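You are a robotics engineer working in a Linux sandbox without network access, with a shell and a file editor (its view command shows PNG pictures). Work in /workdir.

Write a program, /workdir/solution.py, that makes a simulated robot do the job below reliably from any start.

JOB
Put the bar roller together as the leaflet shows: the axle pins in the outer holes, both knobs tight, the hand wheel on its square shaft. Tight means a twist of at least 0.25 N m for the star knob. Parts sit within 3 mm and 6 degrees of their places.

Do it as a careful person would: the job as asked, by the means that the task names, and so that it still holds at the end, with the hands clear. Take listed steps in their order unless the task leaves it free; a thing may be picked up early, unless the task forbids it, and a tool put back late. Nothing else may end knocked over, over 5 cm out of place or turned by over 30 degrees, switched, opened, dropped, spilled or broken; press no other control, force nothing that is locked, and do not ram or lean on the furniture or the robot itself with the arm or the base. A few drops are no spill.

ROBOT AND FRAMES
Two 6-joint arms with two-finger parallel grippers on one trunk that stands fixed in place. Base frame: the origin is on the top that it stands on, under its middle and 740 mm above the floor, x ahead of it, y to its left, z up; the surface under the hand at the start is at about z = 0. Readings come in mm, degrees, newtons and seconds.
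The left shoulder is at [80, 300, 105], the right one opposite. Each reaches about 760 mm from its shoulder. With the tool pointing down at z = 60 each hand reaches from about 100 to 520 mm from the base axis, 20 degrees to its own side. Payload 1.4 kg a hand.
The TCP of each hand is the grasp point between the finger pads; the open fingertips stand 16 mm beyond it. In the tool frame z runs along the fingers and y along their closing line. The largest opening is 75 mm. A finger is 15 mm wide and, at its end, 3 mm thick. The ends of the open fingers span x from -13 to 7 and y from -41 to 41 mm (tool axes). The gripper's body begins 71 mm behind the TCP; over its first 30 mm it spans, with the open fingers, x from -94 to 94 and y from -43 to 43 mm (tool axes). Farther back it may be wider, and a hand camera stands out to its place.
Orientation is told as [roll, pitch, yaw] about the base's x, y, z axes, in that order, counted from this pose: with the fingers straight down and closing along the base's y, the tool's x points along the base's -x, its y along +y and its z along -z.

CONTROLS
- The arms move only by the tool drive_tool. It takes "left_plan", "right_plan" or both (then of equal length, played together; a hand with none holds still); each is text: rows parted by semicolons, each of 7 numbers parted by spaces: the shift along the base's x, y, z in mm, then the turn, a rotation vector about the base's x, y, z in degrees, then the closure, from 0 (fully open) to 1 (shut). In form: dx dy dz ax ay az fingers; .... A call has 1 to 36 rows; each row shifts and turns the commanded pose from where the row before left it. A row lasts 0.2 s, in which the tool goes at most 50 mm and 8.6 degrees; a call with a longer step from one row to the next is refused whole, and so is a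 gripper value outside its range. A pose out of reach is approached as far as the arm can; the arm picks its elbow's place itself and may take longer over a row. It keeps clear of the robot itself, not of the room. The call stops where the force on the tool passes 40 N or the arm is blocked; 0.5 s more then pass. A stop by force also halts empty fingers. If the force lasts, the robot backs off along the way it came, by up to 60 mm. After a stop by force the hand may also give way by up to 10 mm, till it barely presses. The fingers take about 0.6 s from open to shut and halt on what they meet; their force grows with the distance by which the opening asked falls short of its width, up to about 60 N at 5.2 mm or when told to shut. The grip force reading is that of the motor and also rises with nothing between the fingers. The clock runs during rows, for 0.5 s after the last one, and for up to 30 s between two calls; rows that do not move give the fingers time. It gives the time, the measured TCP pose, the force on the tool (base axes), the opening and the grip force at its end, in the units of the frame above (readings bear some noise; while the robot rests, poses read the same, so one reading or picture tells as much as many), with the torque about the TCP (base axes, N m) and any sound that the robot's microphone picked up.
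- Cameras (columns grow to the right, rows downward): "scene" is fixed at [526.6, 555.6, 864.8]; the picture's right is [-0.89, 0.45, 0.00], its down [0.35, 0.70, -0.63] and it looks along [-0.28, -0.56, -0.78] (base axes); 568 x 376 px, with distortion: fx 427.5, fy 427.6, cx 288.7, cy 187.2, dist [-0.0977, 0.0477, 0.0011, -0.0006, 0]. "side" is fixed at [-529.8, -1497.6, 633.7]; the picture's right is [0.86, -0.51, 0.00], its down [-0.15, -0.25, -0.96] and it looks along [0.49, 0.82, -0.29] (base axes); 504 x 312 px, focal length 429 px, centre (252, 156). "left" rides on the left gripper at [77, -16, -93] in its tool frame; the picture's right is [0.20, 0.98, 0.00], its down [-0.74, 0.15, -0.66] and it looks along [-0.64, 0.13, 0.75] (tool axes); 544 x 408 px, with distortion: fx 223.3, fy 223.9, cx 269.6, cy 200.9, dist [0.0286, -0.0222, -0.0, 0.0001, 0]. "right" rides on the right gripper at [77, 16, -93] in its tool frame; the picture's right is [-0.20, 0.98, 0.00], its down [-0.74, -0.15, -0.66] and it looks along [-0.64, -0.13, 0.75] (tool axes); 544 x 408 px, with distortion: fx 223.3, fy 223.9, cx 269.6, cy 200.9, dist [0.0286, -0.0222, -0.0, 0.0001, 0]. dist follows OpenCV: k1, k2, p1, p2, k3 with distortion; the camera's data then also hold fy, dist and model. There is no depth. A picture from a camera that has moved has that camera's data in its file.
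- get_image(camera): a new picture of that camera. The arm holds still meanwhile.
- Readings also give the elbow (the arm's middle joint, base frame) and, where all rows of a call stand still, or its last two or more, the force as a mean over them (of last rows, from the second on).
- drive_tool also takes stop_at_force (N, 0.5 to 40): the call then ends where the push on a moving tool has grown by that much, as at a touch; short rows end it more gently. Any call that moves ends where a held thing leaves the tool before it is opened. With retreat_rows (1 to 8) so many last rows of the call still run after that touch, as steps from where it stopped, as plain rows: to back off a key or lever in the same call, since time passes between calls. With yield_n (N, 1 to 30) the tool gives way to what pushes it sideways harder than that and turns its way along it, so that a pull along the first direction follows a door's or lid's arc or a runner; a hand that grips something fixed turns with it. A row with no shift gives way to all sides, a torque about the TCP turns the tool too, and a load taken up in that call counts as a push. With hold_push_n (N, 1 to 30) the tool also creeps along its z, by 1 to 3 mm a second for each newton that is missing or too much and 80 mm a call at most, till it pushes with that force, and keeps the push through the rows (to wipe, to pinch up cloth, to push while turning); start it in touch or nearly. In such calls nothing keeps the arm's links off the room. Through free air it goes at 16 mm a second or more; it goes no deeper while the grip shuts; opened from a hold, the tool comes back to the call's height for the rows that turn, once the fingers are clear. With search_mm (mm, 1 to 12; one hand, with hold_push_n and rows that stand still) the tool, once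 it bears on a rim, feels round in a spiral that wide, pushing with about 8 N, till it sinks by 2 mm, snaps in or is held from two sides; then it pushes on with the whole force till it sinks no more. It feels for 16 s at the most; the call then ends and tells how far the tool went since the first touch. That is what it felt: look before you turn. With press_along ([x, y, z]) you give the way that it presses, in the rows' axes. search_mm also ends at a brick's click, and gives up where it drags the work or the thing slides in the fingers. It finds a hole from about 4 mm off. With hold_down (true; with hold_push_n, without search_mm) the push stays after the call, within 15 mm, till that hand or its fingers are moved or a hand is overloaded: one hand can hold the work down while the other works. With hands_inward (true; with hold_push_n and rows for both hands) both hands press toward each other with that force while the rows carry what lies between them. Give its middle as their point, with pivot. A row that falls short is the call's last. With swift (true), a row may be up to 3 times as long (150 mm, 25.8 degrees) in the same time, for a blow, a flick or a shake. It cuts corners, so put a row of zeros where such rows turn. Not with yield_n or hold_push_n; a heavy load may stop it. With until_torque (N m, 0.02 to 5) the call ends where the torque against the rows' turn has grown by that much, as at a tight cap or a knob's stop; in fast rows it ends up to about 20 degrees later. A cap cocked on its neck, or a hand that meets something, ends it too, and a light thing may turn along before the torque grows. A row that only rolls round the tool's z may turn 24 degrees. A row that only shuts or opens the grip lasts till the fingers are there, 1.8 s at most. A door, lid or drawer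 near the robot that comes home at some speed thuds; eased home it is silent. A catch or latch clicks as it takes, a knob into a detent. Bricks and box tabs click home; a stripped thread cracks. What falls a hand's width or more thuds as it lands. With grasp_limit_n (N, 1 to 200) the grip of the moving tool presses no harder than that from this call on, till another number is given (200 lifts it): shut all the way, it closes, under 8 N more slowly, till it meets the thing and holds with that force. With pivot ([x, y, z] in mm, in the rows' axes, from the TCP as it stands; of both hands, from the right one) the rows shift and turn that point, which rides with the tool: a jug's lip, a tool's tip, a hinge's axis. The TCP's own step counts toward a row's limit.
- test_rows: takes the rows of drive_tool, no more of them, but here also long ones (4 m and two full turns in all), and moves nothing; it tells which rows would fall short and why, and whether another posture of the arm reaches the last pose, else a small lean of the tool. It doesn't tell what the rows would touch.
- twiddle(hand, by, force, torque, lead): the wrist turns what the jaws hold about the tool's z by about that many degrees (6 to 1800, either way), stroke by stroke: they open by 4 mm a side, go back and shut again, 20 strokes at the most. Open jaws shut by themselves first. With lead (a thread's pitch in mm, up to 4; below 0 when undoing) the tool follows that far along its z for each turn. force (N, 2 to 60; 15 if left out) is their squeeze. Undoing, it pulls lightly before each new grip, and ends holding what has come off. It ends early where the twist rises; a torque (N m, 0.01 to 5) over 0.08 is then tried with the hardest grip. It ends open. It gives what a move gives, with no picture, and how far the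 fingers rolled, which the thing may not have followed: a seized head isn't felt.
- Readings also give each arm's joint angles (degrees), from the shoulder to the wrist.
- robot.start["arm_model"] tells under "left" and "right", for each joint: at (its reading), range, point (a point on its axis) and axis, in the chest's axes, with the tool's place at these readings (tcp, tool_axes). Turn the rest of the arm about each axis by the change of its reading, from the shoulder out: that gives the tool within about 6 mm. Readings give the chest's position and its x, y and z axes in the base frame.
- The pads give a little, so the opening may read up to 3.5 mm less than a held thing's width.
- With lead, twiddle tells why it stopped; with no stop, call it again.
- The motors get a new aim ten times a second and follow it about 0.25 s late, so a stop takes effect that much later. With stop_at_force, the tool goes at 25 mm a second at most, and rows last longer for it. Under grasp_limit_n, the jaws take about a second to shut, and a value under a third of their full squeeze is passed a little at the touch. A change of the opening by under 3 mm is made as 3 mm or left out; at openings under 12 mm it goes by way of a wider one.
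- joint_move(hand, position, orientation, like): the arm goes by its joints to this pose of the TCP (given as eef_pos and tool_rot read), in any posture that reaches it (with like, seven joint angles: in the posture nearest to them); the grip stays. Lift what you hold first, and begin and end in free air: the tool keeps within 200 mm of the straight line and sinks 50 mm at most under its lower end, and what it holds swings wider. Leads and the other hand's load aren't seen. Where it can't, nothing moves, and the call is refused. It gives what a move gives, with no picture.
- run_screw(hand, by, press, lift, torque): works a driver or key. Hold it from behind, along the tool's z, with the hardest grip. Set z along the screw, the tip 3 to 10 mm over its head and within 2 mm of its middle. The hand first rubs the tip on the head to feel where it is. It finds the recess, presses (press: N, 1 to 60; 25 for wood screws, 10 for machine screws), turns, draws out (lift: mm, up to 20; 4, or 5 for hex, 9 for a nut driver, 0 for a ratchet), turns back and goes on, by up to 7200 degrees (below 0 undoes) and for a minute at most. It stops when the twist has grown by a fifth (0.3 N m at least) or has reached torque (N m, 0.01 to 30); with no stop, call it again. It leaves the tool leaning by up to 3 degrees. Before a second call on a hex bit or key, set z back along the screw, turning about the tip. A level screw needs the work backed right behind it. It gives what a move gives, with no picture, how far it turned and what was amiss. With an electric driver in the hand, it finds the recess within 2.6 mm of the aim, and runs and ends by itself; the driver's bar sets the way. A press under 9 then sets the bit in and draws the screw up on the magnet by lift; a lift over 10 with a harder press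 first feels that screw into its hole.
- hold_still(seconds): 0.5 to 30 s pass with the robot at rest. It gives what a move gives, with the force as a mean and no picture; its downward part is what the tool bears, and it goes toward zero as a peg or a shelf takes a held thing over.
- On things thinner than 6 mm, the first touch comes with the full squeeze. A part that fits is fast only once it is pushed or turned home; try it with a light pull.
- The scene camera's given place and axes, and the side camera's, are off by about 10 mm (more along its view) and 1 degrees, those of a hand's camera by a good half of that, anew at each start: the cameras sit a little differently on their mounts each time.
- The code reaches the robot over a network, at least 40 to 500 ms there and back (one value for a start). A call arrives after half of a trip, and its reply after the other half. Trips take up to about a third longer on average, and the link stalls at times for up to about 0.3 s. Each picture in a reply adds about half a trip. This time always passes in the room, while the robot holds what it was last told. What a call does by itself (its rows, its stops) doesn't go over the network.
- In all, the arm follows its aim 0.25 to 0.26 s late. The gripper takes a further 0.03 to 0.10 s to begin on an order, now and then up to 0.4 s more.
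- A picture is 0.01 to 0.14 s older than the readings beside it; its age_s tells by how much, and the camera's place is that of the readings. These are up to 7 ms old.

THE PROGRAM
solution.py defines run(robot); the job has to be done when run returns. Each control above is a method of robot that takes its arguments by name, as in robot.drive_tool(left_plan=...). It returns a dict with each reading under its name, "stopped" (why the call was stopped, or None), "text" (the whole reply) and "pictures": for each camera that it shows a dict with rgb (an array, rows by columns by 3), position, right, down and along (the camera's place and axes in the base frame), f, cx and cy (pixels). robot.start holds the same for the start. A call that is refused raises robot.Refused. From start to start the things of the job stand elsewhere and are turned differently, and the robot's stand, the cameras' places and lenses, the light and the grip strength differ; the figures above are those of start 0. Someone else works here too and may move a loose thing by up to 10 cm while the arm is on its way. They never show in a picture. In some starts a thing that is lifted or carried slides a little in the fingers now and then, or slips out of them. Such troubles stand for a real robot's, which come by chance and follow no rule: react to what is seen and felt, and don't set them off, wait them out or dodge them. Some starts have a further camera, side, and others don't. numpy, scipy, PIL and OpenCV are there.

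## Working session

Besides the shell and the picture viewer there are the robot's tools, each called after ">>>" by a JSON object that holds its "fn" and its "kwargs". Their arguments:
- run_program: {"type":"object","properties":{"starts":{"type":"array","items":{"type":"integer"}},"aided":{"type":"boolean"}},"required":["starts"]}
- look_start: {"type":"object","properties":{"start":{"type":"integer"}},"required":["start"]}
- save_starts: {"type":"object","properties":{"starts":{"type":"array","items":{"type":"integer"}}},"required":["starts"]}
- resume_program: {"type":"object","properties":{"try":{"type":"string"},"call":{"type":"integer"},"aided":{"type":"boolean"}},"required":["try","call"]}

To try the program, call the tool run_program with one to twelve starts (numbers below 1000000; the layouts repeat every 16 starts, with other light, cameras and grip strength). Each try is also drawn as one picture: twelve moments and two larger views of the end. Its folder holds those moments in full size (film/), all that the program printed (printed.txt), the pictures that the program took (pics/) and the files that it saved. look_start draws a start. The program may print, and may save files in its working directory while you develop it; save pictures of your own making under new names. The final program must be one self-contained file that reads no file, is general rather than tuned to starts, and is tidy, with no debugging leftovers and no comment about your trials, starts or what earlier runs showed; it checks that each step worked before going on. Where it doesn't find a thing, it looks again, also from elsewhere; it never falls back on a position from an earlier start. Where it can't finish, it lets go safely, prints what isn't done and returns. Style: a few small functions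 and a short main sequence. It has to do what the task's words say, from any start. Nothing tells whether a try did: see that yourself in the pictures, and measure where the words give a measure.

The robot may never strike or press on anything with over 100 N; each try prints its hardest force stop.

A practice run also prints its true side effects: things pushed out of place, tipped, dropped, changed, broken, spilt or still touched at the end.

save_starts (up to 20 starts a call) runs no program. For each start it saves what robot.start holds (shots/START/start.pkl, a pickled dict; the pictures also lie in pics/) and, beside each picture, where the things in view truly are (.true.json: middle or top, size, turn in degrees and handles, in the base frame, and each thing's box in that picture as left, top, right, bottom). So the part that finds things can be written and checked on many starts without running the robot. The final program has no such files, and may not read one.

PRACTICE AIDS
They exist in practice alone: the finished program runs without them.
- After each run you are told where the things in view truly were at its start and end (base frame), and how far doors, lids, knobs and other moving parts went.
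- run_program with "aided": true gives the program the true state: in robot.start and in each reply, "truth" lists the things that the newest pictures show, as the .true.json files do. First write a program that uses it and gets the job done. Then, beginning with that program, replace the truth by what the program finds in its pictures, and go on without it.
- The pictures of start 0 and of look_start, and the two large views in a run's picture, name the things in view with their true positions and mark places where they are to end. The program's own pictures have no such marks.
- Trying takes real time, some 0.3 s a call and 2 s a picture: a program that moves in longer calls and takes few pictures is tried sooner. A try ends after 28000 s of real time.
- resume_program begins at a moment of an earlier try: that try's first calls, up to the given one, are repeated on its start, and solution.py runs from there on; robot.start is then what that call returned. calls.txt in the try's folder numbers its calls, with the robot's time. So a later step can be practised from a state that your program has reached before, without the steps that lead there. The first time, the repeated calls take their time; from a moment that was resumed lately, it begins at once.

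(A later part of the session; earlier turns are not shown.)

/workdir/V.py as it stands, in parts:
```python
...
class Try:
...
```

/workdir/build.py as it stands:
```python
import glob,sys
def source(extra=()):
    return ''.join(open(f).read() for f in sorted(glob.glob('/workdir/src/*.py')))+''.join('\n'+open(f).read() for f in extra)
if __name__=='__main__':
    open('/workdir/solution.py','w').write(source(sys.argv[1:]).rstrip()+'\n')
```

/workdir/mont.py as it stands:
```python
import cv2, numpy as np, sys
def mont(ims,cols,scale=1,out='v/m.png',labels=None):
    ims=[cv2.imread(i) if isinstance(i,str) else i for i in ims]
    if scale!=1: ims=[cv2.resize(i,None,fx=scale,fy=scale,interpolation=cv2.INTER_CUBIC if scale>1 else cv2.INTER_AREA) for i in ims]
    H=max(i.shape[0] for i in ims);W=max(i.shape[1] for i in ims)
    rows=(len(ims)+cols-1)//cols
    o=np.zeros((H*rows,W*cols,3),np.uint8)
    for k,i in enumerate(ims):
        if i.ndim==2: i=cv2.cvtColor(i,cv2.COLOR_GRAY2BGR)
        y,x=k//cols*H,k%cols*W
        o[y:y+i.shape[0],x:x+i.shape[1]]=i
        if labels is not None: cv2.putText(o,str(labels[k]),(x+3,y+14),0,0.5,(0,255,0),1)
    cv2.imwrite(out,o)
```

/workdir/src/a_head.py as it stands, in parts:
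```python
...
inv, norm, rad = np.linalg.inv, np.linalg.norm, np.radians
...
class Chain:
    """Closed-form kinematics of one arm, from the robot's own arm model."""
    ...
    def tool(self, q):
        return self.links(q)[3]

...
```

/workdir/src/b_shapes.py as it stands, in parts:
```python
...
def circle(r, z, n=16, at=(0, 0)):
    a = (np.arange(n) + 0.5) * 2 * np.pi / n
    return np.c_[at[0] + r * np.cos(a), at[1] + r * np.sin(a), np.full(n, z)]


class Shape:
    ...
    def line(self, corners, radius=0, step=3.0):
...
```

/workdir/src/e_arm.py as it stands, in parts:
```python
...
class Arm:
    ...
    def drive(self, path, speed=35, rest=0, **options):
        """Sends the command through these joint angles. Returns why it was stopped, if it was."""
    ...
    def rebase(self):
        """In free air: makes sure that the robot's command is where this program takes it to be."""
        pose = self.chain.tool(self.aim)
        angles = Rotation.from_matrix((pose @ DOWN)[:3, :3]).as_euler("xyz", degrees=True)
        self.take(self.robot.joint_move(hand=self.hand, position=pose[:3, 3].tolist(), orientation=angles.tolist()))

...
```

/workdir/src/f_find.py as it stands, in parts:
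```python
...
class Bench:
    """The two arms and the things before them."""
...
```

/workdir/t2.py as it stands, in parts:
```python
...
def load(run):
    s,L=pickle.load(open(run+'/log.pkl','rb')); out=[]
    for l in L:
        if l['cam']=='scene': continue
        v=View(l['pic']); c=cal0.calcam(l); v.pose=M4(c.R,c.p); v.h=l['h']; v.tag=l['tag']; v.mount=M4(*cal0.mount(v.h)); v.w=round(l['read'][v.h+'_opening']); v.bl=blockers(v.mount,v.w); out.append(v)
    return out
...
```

View /workdir/v/m.png

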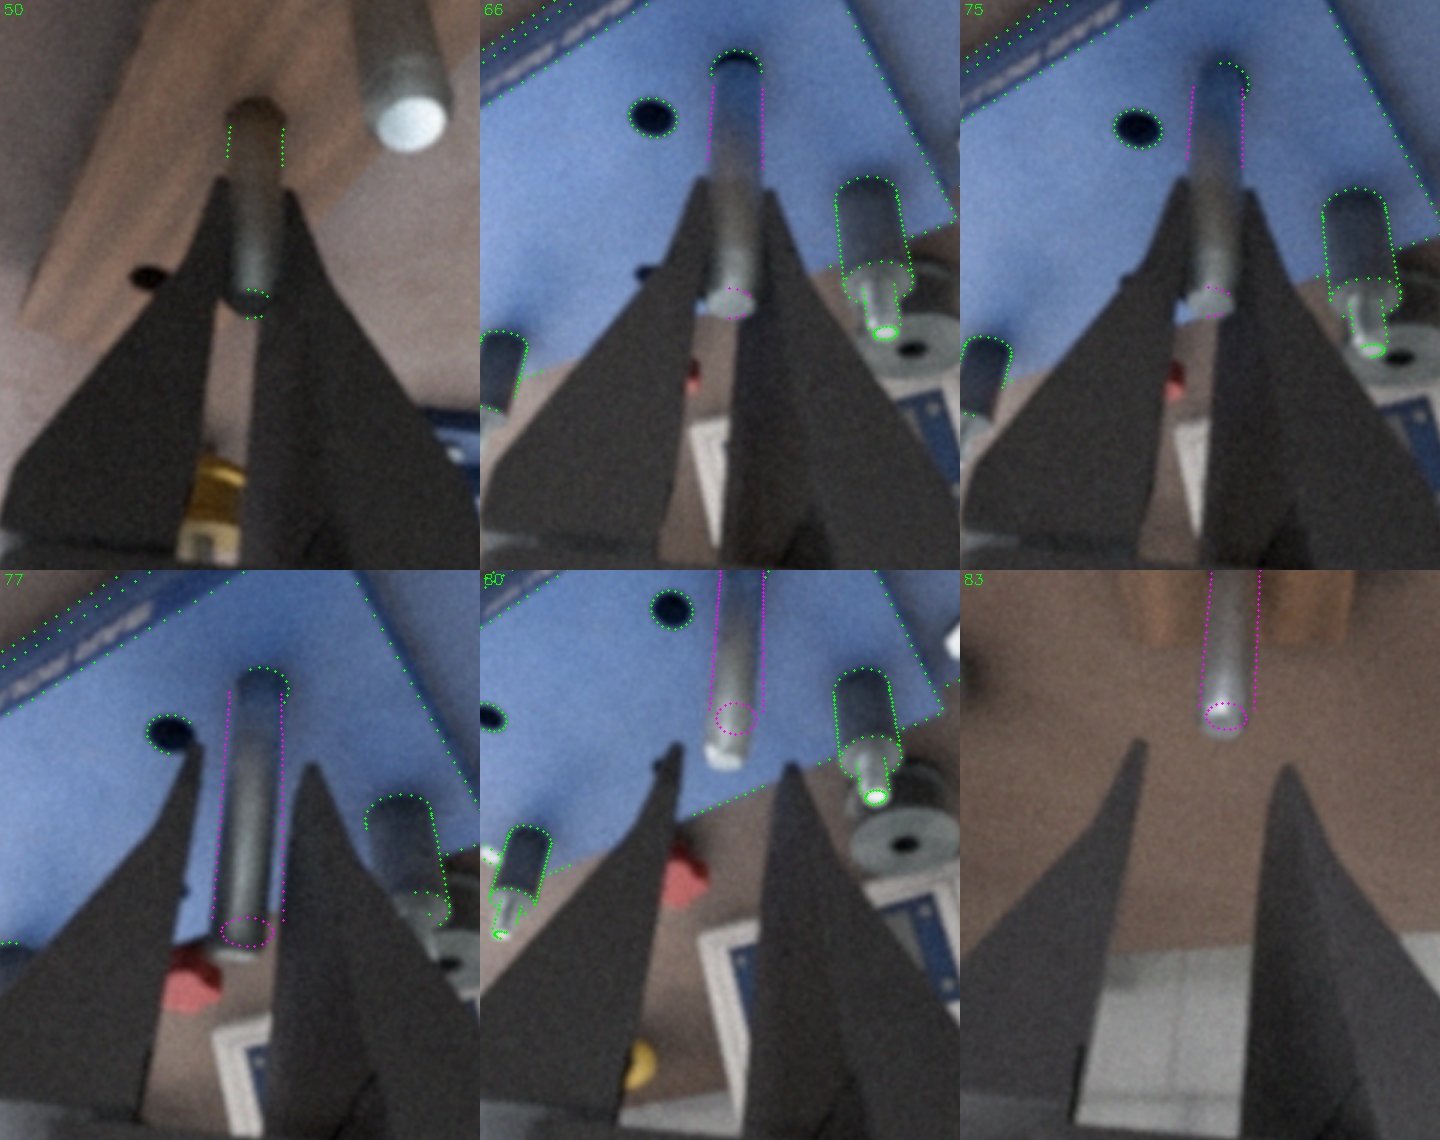

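```bash
cd /workdir && python3 - <<'E'
from V import *
T=Try('009_start0')
for n,name,kw,r in T.calls:
    if n>=48 and r.get('truth'):
        p=[t for t in r['truth'] if t['name']=='axle pin' and t['centre'][1]<230]
        print(n,name,[(t['centre'],t['tilt'],t['foot_top_z'],t['size']) for t in p],r.get('left_eef_pos'),r.get('left_tool_rot'))
E
```

```text
48 drive_tool [([188.0, 198.0, 39.0], 0, [5.0, 73.0], [12.0, 12.0, 68.0])] [182.8, 192.0, 59.7] [-0.9, -12.1, -89.7]
49 drive_tool [([188.0, 198.0, 39.0], 0, [5.0, 73.0], [12.0, 12.0, 68.0])] [182.7, 191.3, 59.8] [-0.8, -12.2, -89.6]
50 get_image [([188.0, 198.0, 39.0], 0, [5.0, 73.0], [12.0, 12.0, 68.0])] None None
51 drive_tool [([188.0, 198.0, 76.0], 0, [42.0, 110.0], [12.0, 12.0, 68.0])] [182.3, 192.0, 97.4] [-0.8, -12.3, -89.6]
52 get_image [([188.0, 198.0, 76.0], 0, [42.0, 110.0], [12.0, 12.0, 68.0])] None None
53 drive_tool [([315.0, -11.0, 76.0], 1, [42.0, 110.0], [12.0, 12.0, 68.0])] [312.1, -16.7, 98.2] [-3.3, -10.8, -41.7]
54 get_image [([315.0, -11.0, 76.0], 1, [42.0, 110.0], [12.0, 12.0, 68.0])] None None
55 drive_tool [([316.0, -12.0, 77.0], 1, [43.0, 111.0], [12.0, 12.0, 68.0])] [312.6, -17.7, 100.0] [-3.3, -11.1, -41.7]
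56 drive_tool [([315.0, -14.0, 76.0], 1, [42.0, 110.0], [12.0, 12.0, 68.0])] [311.5, -19.3, 98.6] [-3.1, -10.5, -41.6]
57 drive_tool [([314.0, -13.0, 72.0], 1, [38.0, 106.0], [12.0, 12.0, 68.0])] [312.3, -18.2, 94.1] [-3.3, -10.3, -41.5]
58 drive_tool [([315.0, -14.0, 77.0], 1, [43.0, 111.0], [12.0, 12.0, 68.0])] [312.0, -19.3, 100.2] [-3.2, -10.6, -41.7]
59 drive_tool [([315.0, -14.0, 76.0], 1, [42.0, 111.0], [12.0, 12.0, 68.0])] [312.8, -19.0, 99.1] [-3.2, -10.5, -41.6]
60 drive_tool [([314.0, -13.0, 72.0], 1, [38.0, 107.0], [12.0, 12.0, 68.0])] [312.6, -18.4, 95.5] [-3.2, -10.3, -41.4]
61 get_image [([314.0, -13.0, 72.0], 1, [38.0, 107.0], [12.0, 12.0, 68.0])] None None
62 drive_tool [([314.0, -13.0, 65.0], 1, [31.0, 99.0], [12.0, 12.0, 68.0])] [311.9, -17.8, 87.8] [-3.1, -10.2, -41.5]
63 drive_tool [([314.0, -13.0, 65.0], 1, [31.0, 99.0], [12.0, 12.0, 68.0])] [312.0, -17.5, 87.9] [-3.3, -10.1, -41.4]
64 drive_tool [([315.0, -13.0, 66.0], 1, [32.0, 100.0], [12.0, 12.0, 68.0])] [313.7, -18.0, 89.4] [-3.1, -10.4, -41.2]
65 drive_tool [([315.0, -13.0, 66.0], 1, [32.0, 100.0], [12.0, 12.0, 68.0])] [312.6, -18.7, 89.7] [-3.1, -10.5, -41.5]
66 get_image [([315.0, -13.0, 66.0], 1, [32.0, 100.0], [12.0, 12.0, 68.0])] None None
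67 drive_tool [([314.0, -13.0, 66.0], 1, [32.0, 101.0], [12.0, 12.0, 68.0])] [311.5, -18.7, 89.0] [-3.2, -10.1, -41.6]
68 drive_tool [([314.0, -13.0, 69.0], 1, [34.0, 103.0], [12.0, 12.0, 68.0])] [311.4, -18.8, 91.5] [-3.3, -10.3, -41.5]
69 drive_tool [([315.0, -14.0, 68.0], 1, [34.0, 102.0], [12.0, 12.0, 68.0])] [313.2, -18.8, 90.7] [-3.3, -10.5, -41.4]
70 drive_tool [([313.0, -13.0, 67.0], 1, [33.0, 101.0], [12.0, 12.0, 68.0])] [310.5, -19.0, 89.2] [-3.6, -10.0, -41.5]
71 drive_tool [([314.0, -14.0, 68.0], 1, [33.0, 102.0], [12.0, 12.0, 68.0])] [311.7, -18.4, 90.7] [-3.4, -10.2, -41.5]
72 drive_tool [([314.0, -14.0, 62.0], 1, [28.0, 96.0], [12.0, 12.0, 68.0])] [312.2, -19.0, 84.4] [-3.4, -10.3, -41.5]
73 get_image [([314.0, -14.0, 62.0], 1, [28.0, 96.0], [12.0, 12.0, 68.0])] None None
74 drive_tool [([314.0, -14.0, 62.0], 1, [28.0, 96.0], [12.0, 12.0, 68.0])] [312.1, -18.3, 83.4] [-3.5, -11.2, -41.4]
75 get_image [([314.0, -14.0, 62.0], 1, [28.0, 96.0], [12.0, 12.0, 68.0])] None None
76 drive_tool [([323.0, -20.0, 54.0], 18, [20.0, 89.0], [12.0, 12.0, 68.0])] [312.4, -18.9, 70.7] [-3.3, -10.2, -41.4]
77 get_image [([323.0, -20.0, 54.0], 18, [20.0, 89.0], [12.0, 12.0, 68.0])] None None
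78 drive_tool [([323.0, -20.0, 54.0], 18, [20.0, 89.0], [12.0, 12.0, 68.0])] [312.6, -18.1, 124.0] [-3.4, -10.7, -41.2]
79 joint_move [([323.0, -20.0, 54.0], 18, [20.0, 89.0], [12.0, 12.0, 68.0])] [312.9, -18.8, 125.0] [-3.4, -10.7, -41.3]
80 get_image [([323.0, -20.0, 54.0], 18, [20.0, 89.0], [12.0, 12.0, 68.0])] None None
81 drive_tool [([323.0, -20.0, 54.0], 18, [20.0, 89.0], [12.0, 12.0, 68.0])] [313.5, -18.6, 125.8] [-3.4, -10.8, -41.2]
82 drive_tool [([323.0, -20.0, 54.0], 18, [20.0, 89.0], [12.0, 12.0, 68.0])] [200.1, 232.1, 100.4] [-2.8, -17.5, 60.5]
83 get_image [([323.0, -20.0, 54.0], 18, [20.0, 89.0], [12.0, 12.0, 68.0])] None None
```

View /workdir/runs/009_start0/film.png

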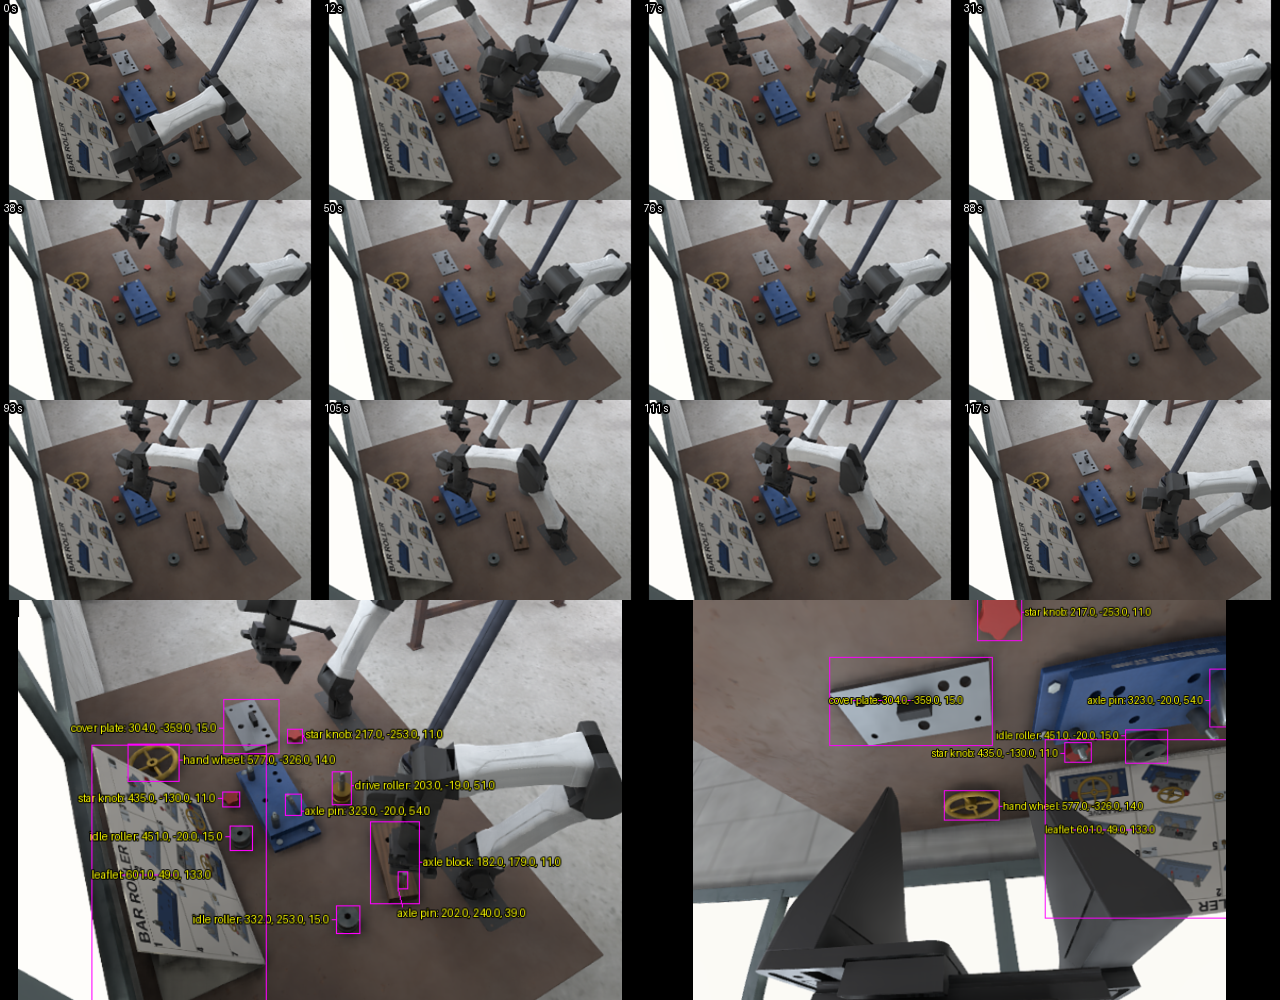

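```bash
cd /workdir && cat > x_exp.py <<'E'
def experiment(robot):
    b=Bench(robot); arm=b.arms[0]; arm.rebase(); L=[]
    q0=rad([50,28,70,68,88,8]); arm.drive([q0],rest=1)
    def go(q,tag,**k):
        arm.drive([q],**k); L.append((tag,np.degrees(arm.aim),np.degrees(arm.q),np.array(arm.reply['left_joint angles'])[[0,1,3,4,5,6]],arm.reply['left_contact_force'],arm.reply['left_eef_pos']))
    s=np.array([1,1,-1,1,1,1])
    go(q0,'start')
    for d in [*np.arange(.1,2.05,.1),*np.arange(1.9,-1.05,-.1)]: go(q0+rad(d)*s,'stair')
    for k in range(4): go(arm.aim,'rest')
    for d in (1,-1,1,-1,2,-2,0): go(q0+rad(d)*s,'jump'); go(arm.aim,'rest',rest=3)
    for d in (1,-1,1,-1,2,-2,0): go(q0+rad(d)*s,'slow',speed=1.5); go(arm.aim,'rest',rest=3)
    for j in range(6):
        for d in (1.5,-1.5,0): go(q0+rad(d)*np.eye(6)[j],'one%d'%j)
    pickle.dump(L,open('id.pkl','wb'))
E
python3 build.py x_dev.py x_exp.py
```

```text
(no output)
```

>>> {"fn": "run_program", "kwargs": {"starts": [0,5]}}

```text
start 0: the program ran to its end; ended at 106 s after 103 calls; force stops 0; side effects: none; picture: runs/010_start0/film.png
truly, at the start (base frame, mm): axle pin middle [202.0, 240.0, 39.0], turned -108.0 degrees; idle roller middle [332.0, 253.0, 15.0], turned -156.0 degrees; axle pin middle [188.0, 198.0, 39.0], turned -108.0 degrees; idle roller middle [451.0, -20.0, 15.0], turned -103.0 degrees; drive roller middle [203.0, -19.0, 51.0], turned 80.0 degrees; cover plate middle [304.0, -359.0, 15.0], turned -91.0 degrees; hand wheel middle [577.0, -326.0, 14.0], turned -169.0 degrees; star knob middle [435.0, -130.0, 11.0], turned 54.0 degrees; star knob middle [217.0, -253.0, 11.0], turned -2.0 degrees; axle block middle [182.0, 179.0, 11.0], turned -108.0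 degrees; leaflet middle [601.0, 49.0, 133.0], turned -91.0 degrees
truly, at the end (base frame, mm): axle pin middle [202.0, 240.0, 39.0], turned -108.0 degrees; idle roller middle [332.0, 253.0, 15.0], turned -156.0 degrees; axle pin middle [188.0, 198.0, 39.0], turned -108.0 degrees; idle roller middle [451.0, -20.0, 15.0], turned -103.0 degrees; drive roller middle [203.0, -19.0, 51.0], turned 80.0 degrees; cover plate middle [304.0, -359.0, 15.0], turned -91.0 degrees; hand wheel middle [577.0, -326.0, 14.0], turned -169.0 degrees; star knob middle [435.0, -130.0, 11.0], turned 54.0 degrees; star knob middle [217.0, -253.0, 11.0], turned -2.0 degrees; axle block middle [182.0, 179.0, 11.0], turned -108.0 degrees; leaflet middle [601.0, 49.0, 133.0], turned -91.0 degrees
calls 103 sim 106 s cpu 0 s

start 5: the program ran to its end; ended at 126 s after 103 calls; force stops 0; side effects: none; picture: runs/010_start5/film.png
truly, at the start (base frame, mm): axle pin middle [344.0, 382.0, 39.0], turned -123.0 degrees; idle roller middle [163.0, 79.0, 15.0], turned 91.0 degrees; axle pin middle [319.0, 344.0, 39.0], turned -123.0 degrees; idle roller middle [98.0, 119.0, 15.0], turned -164.0 degrees; drive roller middle [263.0, -54.0, 51.0], turned -27.0 degrees; cover plate middle [297.0, -256.0, 15.0], turned 131.0 degrees; hand wheel middle [500.0, -197.0, 14.0], turned -148.0 degrees; star knob middle [101.0, -169.0, 11.0], turned -96.0 degrees; star knob middle [233.0, 115.0, 11.0], turned 106.0 degrees; axle block middle [308.0, 328.0, 11.0], turned -123.0 degrees; leaflet middle [588.0, 231.0, 133.0], turned -93.0 degrees
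truly, at the end (base frame, mm): axle pin middle [344.0, 382.0, 39.0], turned -123.0 degrees; idle roller middle [163.0, 79.0, 15.0], turned 91.0 degrees; axle pin middle [319.0, 344.0, 39.0], turned -123.0 degrees; idle roller middle [98.0, 119.0, 15.0], turned -164.0 degrees; drive roller middle [263.0, -54.0, 51.0], turned -27.0 degrees; cover plate middle [297.0, -256.0, 15.0], turned 131.0 degrees; hand wheel middle [500.0, -197.0, 14.0], turned -148.0 degrees; star knob middle [101.0, -169.0, 11.0], turned -96.0 degrees; star knob middle [233.0, 115.0, 11.0], turned 106.0 degrees; axle block middle [308.0, 328.0, 11.0], turned -123.0 degrees; leaflet middle [588.0, 231.0, 133.0], turned -93.0 degrees
calls 103 sim 126 s cpu 0 s
```

```bash
cd /workdir && python3 - <<'E'
from S import *
import matplotlib; matplotlib.use('Agg'); import matplotlib.pyplot as plt
E
python3 - <<'E'
import sys; sys.path.insert(0,'/workdir')
from S import *
rows=[]
for n in (0,5):
    L=pickle.load(open(f'/workdir/runs/010_start{n}/id.pkl','rb')); A=np.array([l[1] for l in L]); Q=np.array([l[2] for l in L]); q0=A[0]
    for j in range(6):
        im=np.full((200,860,3),255,np.uint8)
        for y in range(-2,3): cv2.line(im,(0,100-45*y),(860,100-45*y),(220,220,220))
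        for V,c in ((A,(0,0,255)),(Q,(200,0,0))):
            p=np.c_[np.arange(len(L))*8.3+5,100-45*(V[:,j]-q0[j])].astype(int); cv2.polylines(im,[p],False,c,1,cv2.LINE_AA)
            for u in p: cv2.circle(im,tuple(u),2,c,-1)
        rows.append(im)
mont([rows[k] for j in range(6) for k in (j,j+6)],2)
E
```

```text
Traceback (most recent call last):
  File "<stdin>", line 2, in <module>
ModuleNotFoundError: No module named 'matplotlib'
```

View /workdir/v/m.png

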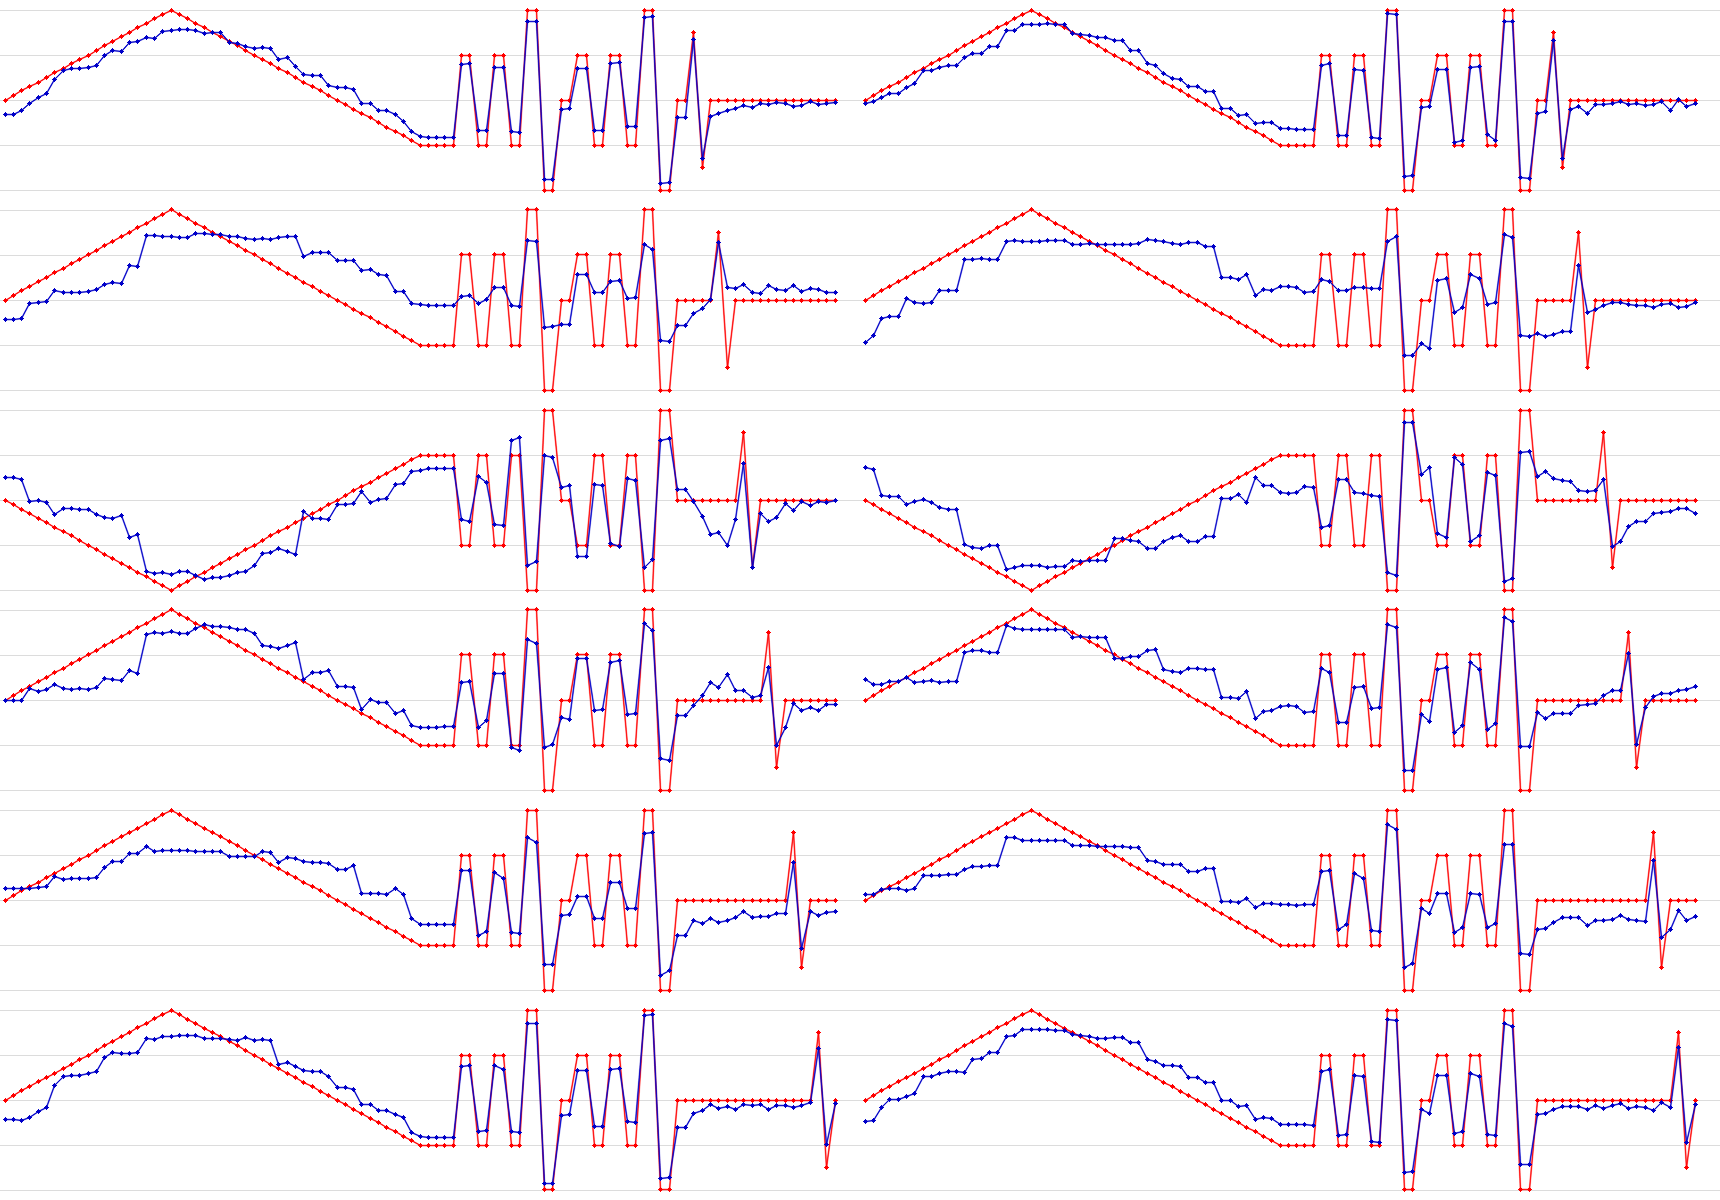

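```bash
cd /workdir && python3 - <<'E'
import sys; sys.path.insert(0,'/workdir')
from S import *
s=pickle.load(open('shots/0/start.pkl','rb')); C=Chain(s,'left')
L=pickle.load(open(f'/workdir/runs/010_start0/id.pkl','rb'))
for k,l in enumerate(L):
    if k<42 or k>53:
        a,q=C.tool(rad(l[1])),C.tool(rad(l[2]))
        if k>53 and l[0]=='rest': continue
        print(k,l[0][:4],'dq',(l[2]-l[1]),'dj',(l[3]-l[2]).round(1),'dp',(q-a)[:3,3].round(1),'F',l[4])
E
```

```text
0 star dq [-0.31 -0.43  0.49 -0.01  0.26 -0.43] dj [ 0.   0.  -0.1  0.   0.  -0.1] dp [1.3 3.6 0.6] F [-0.6, 1.4, -0.2]
1 stai dq [-0.41 -0.53  0.59 -0.11  0.16 -0.53] dj [ 0.   0.  -0.1  0.  -0.1 -0.1] dp [1.7 3.9 0.8] F [-0.2, 1.3, 0.0]
2 stai dq [-0.43 -0.61  0.66 -0.21  0.05 -0.65] dj [ 0.   0.  -0.1  0.   0.   0. ] dp [1.7 3.8 1.1] F [-1.4, 1.6, 0.2]
3 stai dq [-0.37 -0.39  0.28 -0.04 -0.05 -0.68] dj [-0.  -0.  -0.1  0.   0.  -0. ] dp [1.7 2.7 1.3] F [-1.0, 2.6, -1.5]
4 stai dq [-0.34 -0.46  0.4  -0.2  -0.12 -0.66] dj [ 0.   0.1 -0.1  0.1  0.  -0. ] dp [1.5 2.3 1.3] F [-4.3, 8.6, -3.9]
5 stai dq [-0.35 -0.54  0.45 -0.27 -0.19 -0.67] dj [-0.1  0.  -0.   0.1 -0.  -0. ] dp [1.4 2.1 1.7] F [-2.7, 4.7, -2.2]
6 stai dq [-0.14 -0.38  0.27 -0.25 -0.09 -0.28] dj [-0.1 -0.   0.   0.1 -0.  -0. ] dp [0.7 0.7 1.4] F [-3.8, 5.6, -4.2]
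7 stai dq [-0.05 -0.54  0.5  -0.45 -0.24 -0.18] dj [-0.1  0.  -0.1  0.   0.  -0. ] dp [-0.3 -0.   1.5] F [-1.2, 1.3, -0.9]
8 stai dq [-0.11 -0.63  0.62 -0.57 -0.33 -0.25] dj [ 0.   0.1 -0.2  0.1  0.   0. ] dp [-0.1  0.1  1.6] F [-4.8, 4.8, -2.7]
9 stai dq [-0.21 -0.73  0.69 -0.65 -0.43 -0.35] dj [ 0.   0.1 -0.2  0.   0.  -0.1] dp [0.3 0.4 2. ] F [-4.2, 4.3, -3.0]
10 stai dq [-0.28 -0.81  0.79 -0.76 -0.52 -0.42] dj [-0.   0.1 -0.2  0.1  0.   0. ] dp [0.6 0.5 2.1] F [-2.2, 3.5, -2.5]
11 stai dq [-0.32 -0.86  0.79 -0.81 -0.61 -0.46] dj [-0.1  0.1 -0.1  0.   0.  -0. ] dp [0.8 0.4 2.5] F [-0.3, 1.4, -0.4]
12 stai dq [-0.22 -0.86  0.82 -0.72 -0.47 -0.26] dj [ 0.  -0.  -0.   0.  -0.   0.1] dp [0.2 0.5 2.4] F [-2.2, 3.2, 0.4]
13 stai dq [-0.21 -0.9   0.89 -0.84 -0.45 -0.25] dj [ 0.   0.  -0.1  0.  -0.1 -0. ] dp [0.3 0.3 2.3] F [-3.5, 4.4, -0.8]
14 stai dq [-0.31 -1.03  1.05 -0.97 -0.55 -0.36] dj [ 0.   0.  -0.1  0.1 -0.1 -0. ] dp [0.7 0.7 2.5] F [-3.2, 4.4, -2.7]
15 stai dq [-0.22 -0.74  0.66 -0.85 -0.47 -0.46] dj [ 0.  -0.1 -0.1  0.   0.1 -0. ] dp [ 1.  -0.3  2.2] F [2.9, -1.4, 1.8]
16 stai dq [-0.31 -0.86  0.84 -1.   -0.56 -0.55] dj [ 0.   0.1 -0.1  0.1  0.1 -0.1] dp [ 1.3 -0.1  2.3] F [-1.8, 2.7, -0.2]
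17 stai dq [-0.3  -0.27  0.11 -0.25 -0.51 -0.33] dj [ 0.   0.1 -0.1  0.  -0.1 -0.1] dp [1.1 0.1 1.4] F [-5.3, 7.0, -4.3]
18 stai dq [-0.44 -0.38  0.16 -0.3  -0.72 -0.47] dj [ 0.   0.1 -0.1  0.   0.  -0. ] dp [1.5 0.4 2. ] F [-1.0, 3.1, -1.6]
19 stai dq [-0.37 -0.49  0.28 -0.41 -0.8  -0.5 ] dj [-0.   0.1 -0.1  0.   0.  -0. ] dp [0.9 0.  2.2] F [-1.3, 2.6, -1.0]
20 stai dq [-0.45 -0.58  0.35 -0.49 -0.9  -0.58] dj [-0.   0.1 -0.  -0.  -0.  -0. ] dp [1.2 0.2 2.6] F [-0.4, 1.4, 0.0]
21 stai dq [-0.34 -0.5   0.3  -0.42 -0.8  -0.47] dj [-0.1  0.1 -0.1  0.  -0.  -0. ] dp [ 0.7 -0.1  2.2] F [0.5, 1.0, 0.0]
22 stai dq [-0.24 -0.4   0.2  -0.32 -0.7  -0.37] dj [ 0.   0.1 -0.1  0.  -0.  -0. ] dp [ 0.3 -0.4  2. ] F [-1.1, 2.0, -0.5]
23 stai dq [-0.15 -0.23  0.01 -0.1  -0.61 -0.27] dj [ 0.   0.  -0.   0.   0.   0.1] dp [-0.2 -0.6  1.6] F [-3.8, 4.6, -2.1]
24 stai dq [-0.12 -0.12 -0.18  0.07 -0.53 -0.24] dj [ 0.   0.   0.1 -0.1  0.   0. ] dp [-0.2 -0.6  1.7] F [-0.6, 1.3, 0.0]
25 stai dq [-0.01 -0.04 -0.22  0.14 -0.43 -0.13] dj [ 0.  0.  0. -0.  0.  0.] dp [-0.7 -0.8  1.3] F [0.1, -0.8, 0.5]
26 stai dq [ 0.09  0.06 -0.32  0.24 -0.33 -0.03] dj [ 0.  0.  0. -0.  0.  0.] dp [-1.1 -1.1  1.1] F [0.0, -0.2, 1.0]
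27 stai dq [-0.03  0.12 -0.37  0.32 -0.33  0.05] dj [ 0.  -0.  -0.  -0.   0.   0.1] dp [-0.5 -0.5  0.9] F [2.8, -3.1, 2.4]
28 stai dq [ 0.05  0.21 -0.41  0.37 -0.23  0.13] dj [ 0.1  0.1 -0.1  0.   0.   0.1] dp [-0.8 -0.7  0.5] F [1.1, -1.5, 2.2]
29 stai dq [ 0.1   0.27 -0.49  0.48 -0.12  0.28] dj [ 0.   0.  -0.1  0.   0.   0. ] dp [-1.1 -0.7  0.3] F [0.5, -2.3, 0.5]
30 stai dq [ 0.14  0.35 -0.46  0.47 -0.04  0.32] dj [-0.   0.1 -0.2  0.1  0.  -0. ] dp [-1.2 -0.7 -0.4] F [-1.4, 1.2, -1.2]
31 stai dq [ 0.26  0.47 -0.3   0.31  0.17  0.44] dj [-0.1  0.  -0.1  0.1  0.  -0. ] dp [-1.4 -1.  -1.9] F [2.8, -3.4, 1.4]
32 stai dq [ 0.35  0.55 -0.36  0.4   0.27  0.53] dj [-0.1  0.1 -0.1  0.1 -0.1 -0. ] dp [-1.8 -1.2 -2.2] F [1.5, -2.0, 2.1]
33 stai dq [ 0.2   0.7  -0.38  0.45  0.13  0.09] dj [ 0.   0.  -0.1  0.   0.1  0. ] dp [-1.1 -0.4 -3.1] F [-0.5, -0.4, -1.0]
34 stai dq [ 0.34  0.82 -0.54  0.61  0.34  0.23] dj [-0. -0.  0. -0. -0. -0.] dp [-1.5 -0.7 -3.3] F [2.0, -2.8, 1.5]
35 stai dq [ 0.24  0.92 -0.71  0.78  0.42  0.24] dj [-0.  -0.   0.1 -0.1 -0.  -0. ] dp [-0.8 -0.1 -3.2] F [2.2, -3.4, 0.3]
36 stai dq [0.17 0.56 0.16 0.06 0.45 0.26] dj [-0.1  0.  -0.2  0.1 -0.   0. ] dp [-0.6  0.5 -4.6] F [2.5, -3.9, 1.5]
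37 stai dq [ 0.25  0.76 -0.11  0.32  0.53  0.34] dj [-0.  -0.1  0.  -0.  -0.   0.1] dp [-0.9  0.3 -4.9] F [2.3, -4.4, 1.5]
38 stai dq [ 0.35  0.86 -0.21  0.42  0.63  0.44] dj [-0.  -0.1  0.  -0.  -0.   0.1] dp [-1.3 -0.  -5.1] F [2.5, -4.2, 0.9]
39 stai dq [ 0.23  0.96 -0.33  0.55  0.7   0.43] dj [-0.  -0.1  0.  -0.  -0.   0.1] dp [-0.5  0.7 -5.3] F [1.5, -3.3, -0.3]
40 stai dq [ 0.29  0.87 -0.1   0.31  0.68  0.28] dj [ 0.  0.  0. -0.  0.  0.] dp [-0.7  0.4 -5.6] F [3.3, -5.5, 2.7]
41 stai dq [ 0.39  0.97 -0.2   0.41  0.78  0.38] dj [ 0.  0.  0. -0.  0.  0.] dp [-1.1  0.1 -5.9] F [2.4, -4.2, 1.3]
55 jump dq [-0.2  -0.91  0.56 -0.62 -0.35 -0.25] dj [ 0.   0.  -0.1  0.  -0.  -0. ] dp [0.6 0.2 3.8] F [-4.8, 7.4, -4.1]
57 jump dq [ 0.32  0.92 -0.49  0.4   0.21  0.31] dj [-0.  -0.  -0.1  0.1 -0.  -0. ] dp [-1.2 -1.5 -4.1] F [2.6, -6.0, 1.6]
59 jump dq [-0.28 -0.72  0.45 -0.41 -0.39 -0.23] dj [-0.  -0.1  0.   0.  -0.  -0.1] dp [0.7 0.8 2.9] F [-2.6, 3.7, -2.4]
61 jump dq [ 0.29  0.88  0.32 -0.06  0.27  0.3 ] dj [ 0.  0. -0. -0.  0.  0.] dp [-1.7 -0.4 -7.5] F [5.7, -6.8, 2.4]
63 jump dq [-0.25 -0.68  0.54 -0.65 -0.62 -0.29] dj [-0.  -0.   0.1  0.   0.  -0. ] dp [ 0.5 -0.3  2.4] F [-5.2, 6.9, -4.4]
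65 jump dq [ 0.22  1.4  -1.    0.95  0.58  0.14] dj [-0.   0.  -0.1  0.   0.   0.1] dp [ 0.1 -0.2 -5.3] F [6.1, -6.9, 2.6]
67 jump dq [-0.22 -0.55  0.28 -0.38 -0.33 -0.35] dj [ 0.  -0.1  0.1 -0.   0.  -0. ] dp [0.9 0.3 2.6] F [1.8, 0.3, 0.0]
69 slow dq [-0.3  -0.42 -0.26 -0.07 -0.92 -0.34] dj [ 0.  -0.1  0.1 -0.   0.  -0.1] dp [ 0.5 -1.   4.2] F [-0.6, 3.2, -0.3]
71 slow dq [ 0.31  1.16 -0.66  0.77  0.58  0.42] dj [-0.  0. -0.  0.  0. -0.] dp [-1.  -0.2 -5.1] F [2.0, -4.3, 0.8]
73 slow dq [-0.18 -0.58  0.03 -0.16 -0.61 -0.32] dj [-0.   0.1 -0.   0.1 -0.1  0. ] dp [ 0.  -0.4  3.9] F [-3.1, 4.5, -3.6]
75 slow dq [ 0.42  1.04 -0.52  0.67  0.82  0.51] dj [-0.  -0.  -0.1  0.  -0.  -0. ] dp [-1.2 -0.2 -5. ] F [0.5, -0.2, 1.1]
77 slow dq [-0.18 -0.77  0.5  -0.31 -0.51 -0.11] dj [ 0.1 -0.   0.1 -0.1  0.   0. ] dp [-0.6  0.5  3.1] F [-2.4, 3.8, -2.0]
79 slow dq [ 0.14  1.1  -0.69  0.7   0.33  0.25] dj [ 0.1  0.  -0.1  0.   0.1 -0.1] dp [-0.2 -0.2 -4.6] F [5.7, -7.5, 3.9]
81 slow dq [-0.38 -0.58  0.24 -0.34 -0.8  -0.6 ] dj [-0. -0. -0.  0. -0.  0.] dp [0.9 0.3 3.1] F [-3.5, 4.4, -1.8]
83 one0 dq [-0.16 -0.3  -0.04 -0.12 -0.45 -0.29] dj [-0.   0.  -0.1  0.  -0.1 -0. ] dp [ 0.4 -0.4  2.4] F [-3.9, 4.6, -3.6]
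84 one0 dq [ 0.2  -0.2  -0.38  0.1  -0.53 -0.23] dj [-0.  -0.   0.1  0.   0.   0. ] dp [-1.5 -2.5  3.2] F [-1.0, 1.3, 1.6]
85 one0 dq [-0.37  0.01 -0.77  0.39 -0.41 -0.1 ] dj [-0.  -0.   0.1  0.  -0.1 -0.1] dp [ 2.  -0.   3.5] F [0.3, -0.1, 0.2]
86 one1 dq [-0.29 -0.22 -0.73  0.29 -0.51 -0.18] dj [-0.   0.  -0.1  0.   0.  -0. ] dp [ 1.6 -0.7  4.9] F [0.0, 0.2, -0.2]
87 one1 dq [-0.23  1.77 -1.    0.57 -0.45 -0.15] dj [ 0.   0.   0.  -0.1  0.1 -0. ] dp [ 1.6 -1.2 -7.5] F [4.2, -3.5, -0.3]
88 one1 dq [-0.19  0.26 -0.43  0.22 -0.4  -0.21] dj [-0.   0.   0.   0.1  0.1  0. ] dp [ 0.8 -0.3  0.3] F [1.1, -0.9, 3.0]
89 one2 dq [-0.12  0.34 -0.7   0.22 -0.26 -0.1 ] dj [ 0.  -0.   0.1 -0.1 -0.   0. ] dp [ 1.3 -1.3  0.9] F [-2.8, 3.3, -2.1]
90 one2 dq [-0.16  0.16  0.    0.06 -0.39 -0.13] dj [-0.   0.  -0.1  0.1 -0.  -0.1] dp [-0.   0.3 -1.1] F [2.0, -2.9, 1.4]
91 one2 dq [-0.08  0.15 -0.31  0.1  -0.36 -0.1 ] dj [-0.   0.1 -0.1 -0.  -0.   0. ] dp [ 0.2 -0.8  0.5] F [3.7, -4.7, 4.3]
92 one3 dq [-0.1   0.31 -0.48 -0.78 -0.37 -0.2 ] dj [ 0.  -0.1  0.1 -0.  -0.   0. ] dp [ 3.2 -4.1  0.3] F [1.6, -2.3, 0.6]
93 one3 dq [-0.07  0.24 -0.39  0.49 -0.3  -0.13] dj [-0.   0.1 -0.   0.   0.  -0.1] dp [-0.6  0.2  0.1] F [-0.5, 1.8, -0.2]
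94 one3 dq [-0.08  0.22 -0.08 -0.6  -0.3  -0.12] dj [-0.  -0.  -0.   0.1 -0.1 -0.1] dp [ 1.7 -2.3 -0.9] F [1.3, -0.7, 1.1]
95 one4 dq [-0.14  0.32 -0.24 -0.08 -0.67 -0.17] dj [ 0.  -0.1  0.1 -0.  -0.   0.1] dp [ 0.2 -1.5 -1. ] F [-4.8, 6.3, -4.3]
96 one4 dq [-0.11  0.2  -0.03 -0.23  0.43 -0.13] dj [ 0.   0.  -0.1  0.1 -0.   0. ] dp [ 2.4  0.5 -1.3] F [-1.0, 0.2, -0.1]
97 one4 dq [-0.04  0.25 -0.13 -0.17 -0.25 -0.06] dj [-0.1 -0.1  0.  -0.  -0.1 -0. ] dp [ 0.5 -1.2 -1. ] F [-1.1, 1.4, -1.4]
98 one5 dq [-0.09  0.22 -0.04 -0.24 -0.35 -0.35] dj [-0.  -0.  -0.1  0.  -0.  -0.1] dp [ 0.7 -1.  -1.2] F [0.9, -0.4, -0.3]
99 one5 dq [-0.08  0.18 -0.05 -0.11 -0.28  0.52] dj [-0.  0. -0.  0. -0. -0.] dp [ 0.  -1.  -0.9] F [-0.2, 0.7, -0.7]
100 one5 dq [-0.05  0.18 -0.02 -0.1  -0.26 -0.07] dj [ 0.1  0.  -0.1  0.   0.1 -0. ] dp [ 0.1 -0.6 -1. ] F [0.0, 0.2, -0.8]
```

```bash
cd /workdir && cat > x_exp.py <<'E'
def brief(r,h='left',name='axle pin',near=None):
    odd=[l for l in r['text'].split('\n') if not any(l.startswith(w) for w in ('time','left_','right_','chest','left joints','right joints'))]
    tr=[(t['centre'],t['tilt'],t['foot_top_z'][0],t['yaw']) for t in r.get('truth',[]) if t['name']==name and (near is None or norm(np.subtract(t['centre'][:2],near))<60)]
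    print('%.1f'%r['time'],r[h+'_eef_pos'],r[h+'_tool_rot'],'F',r[h+'_contact_force'],'op',r[h+'_opening'],tr,odd)
def experiment(robot):
    d=lambda p,**k: brief(robot.drive_tool(left_plan=p,**k),near=(315,-14))
    z='0 0 0 0 0 0 1'
    for off in ((0,0),(3,0),(0,4),(-3,0),(0,-3)):
        d(f'{off[0]} {off[1]} 0 0 0 0 1;'+z)
        d(';'.join([z]*5),hold_push_n=12,search_mm=6,press_along=[0,0,-1])
        d(z)
        r=robot.hold_still(seconds=.5); h=92-r['left_eef_pos'][2]
        d(';'.join([f'0 0 {(h+14)/5} 0 0 0 1']*5)); 
        r=robot.hold_still(seconds=.5)
        brief(robot.joint_move(hand='left',position=[313.5,-18.5,94],orientation=[-3.4,-10.2,-41.5]),near=(315,-14))
        print()
E
python3 build.py x_dev.py x_exp.py
```

```text
(no output)
```

>>> {"fn": "resume_program", "kwargs": {"try": "009_start0", "call": 71, "aided": true}}

```text
start 0: the program ran to its end; ended at 214 s after 35 calls; force stops 0; side effects: roll axle1 is still touched; picture: runs/011_start0/film.png
truly, at the start (base frame, mm): axle pin middle [202.0, 240.0, 39.0], turned -108.0 degrees; idle roller middle [332.0, 253.0, 15.0], turned -156.0 degrees; axle pin middle [188.0, 198.0, 39.0], turned -108.0 degrees; idle roller middle [451.0, -20.0, 15.0], turned -103.0 degrees; drive roller middle [203.0, -19.0, 51.0], turned 80.0 degrees; cover plate middle [304.0, -359.0, 15.0], turned -91.0 degrees; hand wheel middle [577.0, -326.0, 14.0], turned -169.0 degrees; star knob middle [435.0, -130.0, 11.0], turned 54.0 degrees; star knob middle [217.0, -253.0, 11.0], turned -2.0 degrees; axle block middle [182.0, 179.0, 11.0], turned -108.0 degrees; leaflet middle [601.0, 49.0, 133.0], turned -91.0 degrees
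truly, at the end (base frame, mm): axle pin middle [202.0, 240.0, 39.0], turned -108.0 degrees; idle roller middle [332.0, 253.0, 15.0], turned -156.0 degrees; axle pin middle [315.0, -13.0, 73.0], turned -59.0 degrees; idle roller middle [451.0, -20.0, 15.0], turned -103.0 degrees; drive roller middle [203.0, -19.0, 51.0], turned 80.0 degrees; cover plate middle [304.0, -359.0, 15.0], turned -91.0 degrees; hand wheel middle [577.0, -326.0, 14.0], turned -169.0 degrees; star knob middle [435.0, -130.0, 11.0], turned 54.0 degrees; star knob middle [217.0, -253.0, 11.0], turned -2.0 degrees; axle block middle [182.0, 179.0, 11.0], turned -108.0 degrees; leaflet middle [601.0, 49.0, 133.0], turned -91.0 degrees
 -2.8, -16.6]', 'stopped in row 5 (left hand): it sank and bears again, or is held from two sides; the commanded pose is now the measured one']
134.7 [316.1, -20.4, 67.7] [-3.6, -8.2, -41.4] F [0.9, 0.0, 0.5] op 10.6 [([317.0, -15.0, 46.0], 4, 12.0, -60.0)] []
137.4 [316.2, -20.3, 102.2] [-3.7, -8.5, -41.4] F [-4.0, 2.5, -2.8] op 10.6 [([318.0, -15.0, 81.0], 3, 46.0, -60.0)] []
139.3 [312.7, -17.4, 85.5] [-3.4, -8.3, -41.6] F [4.3, -5.7, 1.1] op 10.6 [([315.0, -11.0, 63.0], 4, 29.0, -60.0)] []

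140.3 [311.6, -14.7, 88.7] [-3.5, -8.7, -41.4] F [3.8, -4.4, 1.3] op 10.6 [([313.0, -9.0, 67.0], 3, 32.0, -60.0)] []
158.6 [309.1, -14.0, 82.6] [-2.5, -13.6, -41.5] F [1.9, -3.5, 10.4] op 10.6 [([312.0, -9.0, 62.0], 2, 28.0, -59.0)] ['the left tool went since the first touch: [-2.0, 0.0, 0.1]']
159.3 [309.0, -14.0, 82.6] [-2.5, -13.6, -41.5] F [2.5, -3.8, 9.8] op 10.6 [([312.0, -9.0, 62.0], 2, 28.0, -59.0)] []
162.0 [302.2, -7.4, 87.0] [-2.6, -10.8, -41.5] F [-5.7, 5.3, -2.6] op 10.6 [([304.0, -2.0, 66.0], 1, 32.0, -59.0)] []
164.0 [313.4, -18.6, 94.6] [-2.8, -10.8, -41.4] F [-8.6, 7.1, -3.7] op 10.6 [([315.0, -14.0, 73.0], 1, 39.0, -59.0)] []

165.0 [313.0, -18.9, 94.7] [-2.8, -10.8, -41.4] F [0.8, -0.4, -1.0] op 10.6 [([315.0, -14.0, 73.0], 1, 39.0, -59.0)] []
183.0 [308.7, -16.9, 82.9] [-2.2, -13.9, -41.5] F [4.0, -5.3, 10.8] op 10.6 [([312.0, -12.0, 62.0], 2, 28.0, -59.0)] ['the left tool went since the first touch: [-2.1, 0.0, 0.2]']
183.8 [308.7, -16.8, 82.7] [-2.2, -13.9, -41.5] F [2.2, -3.3, 10.5] op 10.6 [([312.0, -12.0, 62.0], 2, 28.0, -59.0)] []
186.5 [301.3, -10.2, 90.0] [-2.6, -11.4, -41.5] F [-5.2, 5.6, -1.9] op 10.6 [([304.0, -5.0, 69.0], 1, 35.0, -59.0)] []
188.5 [313.5, -18.4, 94.6] [-2.9, -10.7, -41.4] F [-8.1, 8.0, -4.5] op 10.6 [([315.0, -14.0, 73.0], 1, 39.0, -59.0)] []

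189.5 [314.5, -20.8, 94.3] [-2.9, -10.8, -41.4] F [-3.5, 4.4, -2.7] op 10.6 [([317.0, -15.0, 73.0], 1, 39.0, -59.0)] []
208.8 [311.6, -19.9, 66.5] [-1.9, -13.2, -41.5] F [1.7, -2.7, 10.0] op 10.6 [([315.0, -14.0, 46.0], 2, 12.0, -59.0)] ['the left tool went since the first touch: [-1.9, 1.0, 0.0]']
209.6 [311.6, -19.9, 66.5] [-1.9, -13.1, -41.4] F [2.0, -2.7, 10.4] op 10.6 [([315.0, -14.0, 46.0], 2, 12.0, -59.0)] []
212.3 [304.9, -15.4, 84.7] [-2.3, -10.8, -41.6] F [-5.0, 5.8, -3.3] op 10.6 [([308.0, -9.0, 64.0], 2, 29.0, -59.0)] []
214.2 [312.8, -18.1, 94.3] [-2.9, -10.7, -41.4] F [-7.1, 8.9, -4.6] op 10.6 [([315.0, -13.0, 73.0], 1, 39.0, -59.0)] []

calls 35 sim 214 s cpu 0 s
```

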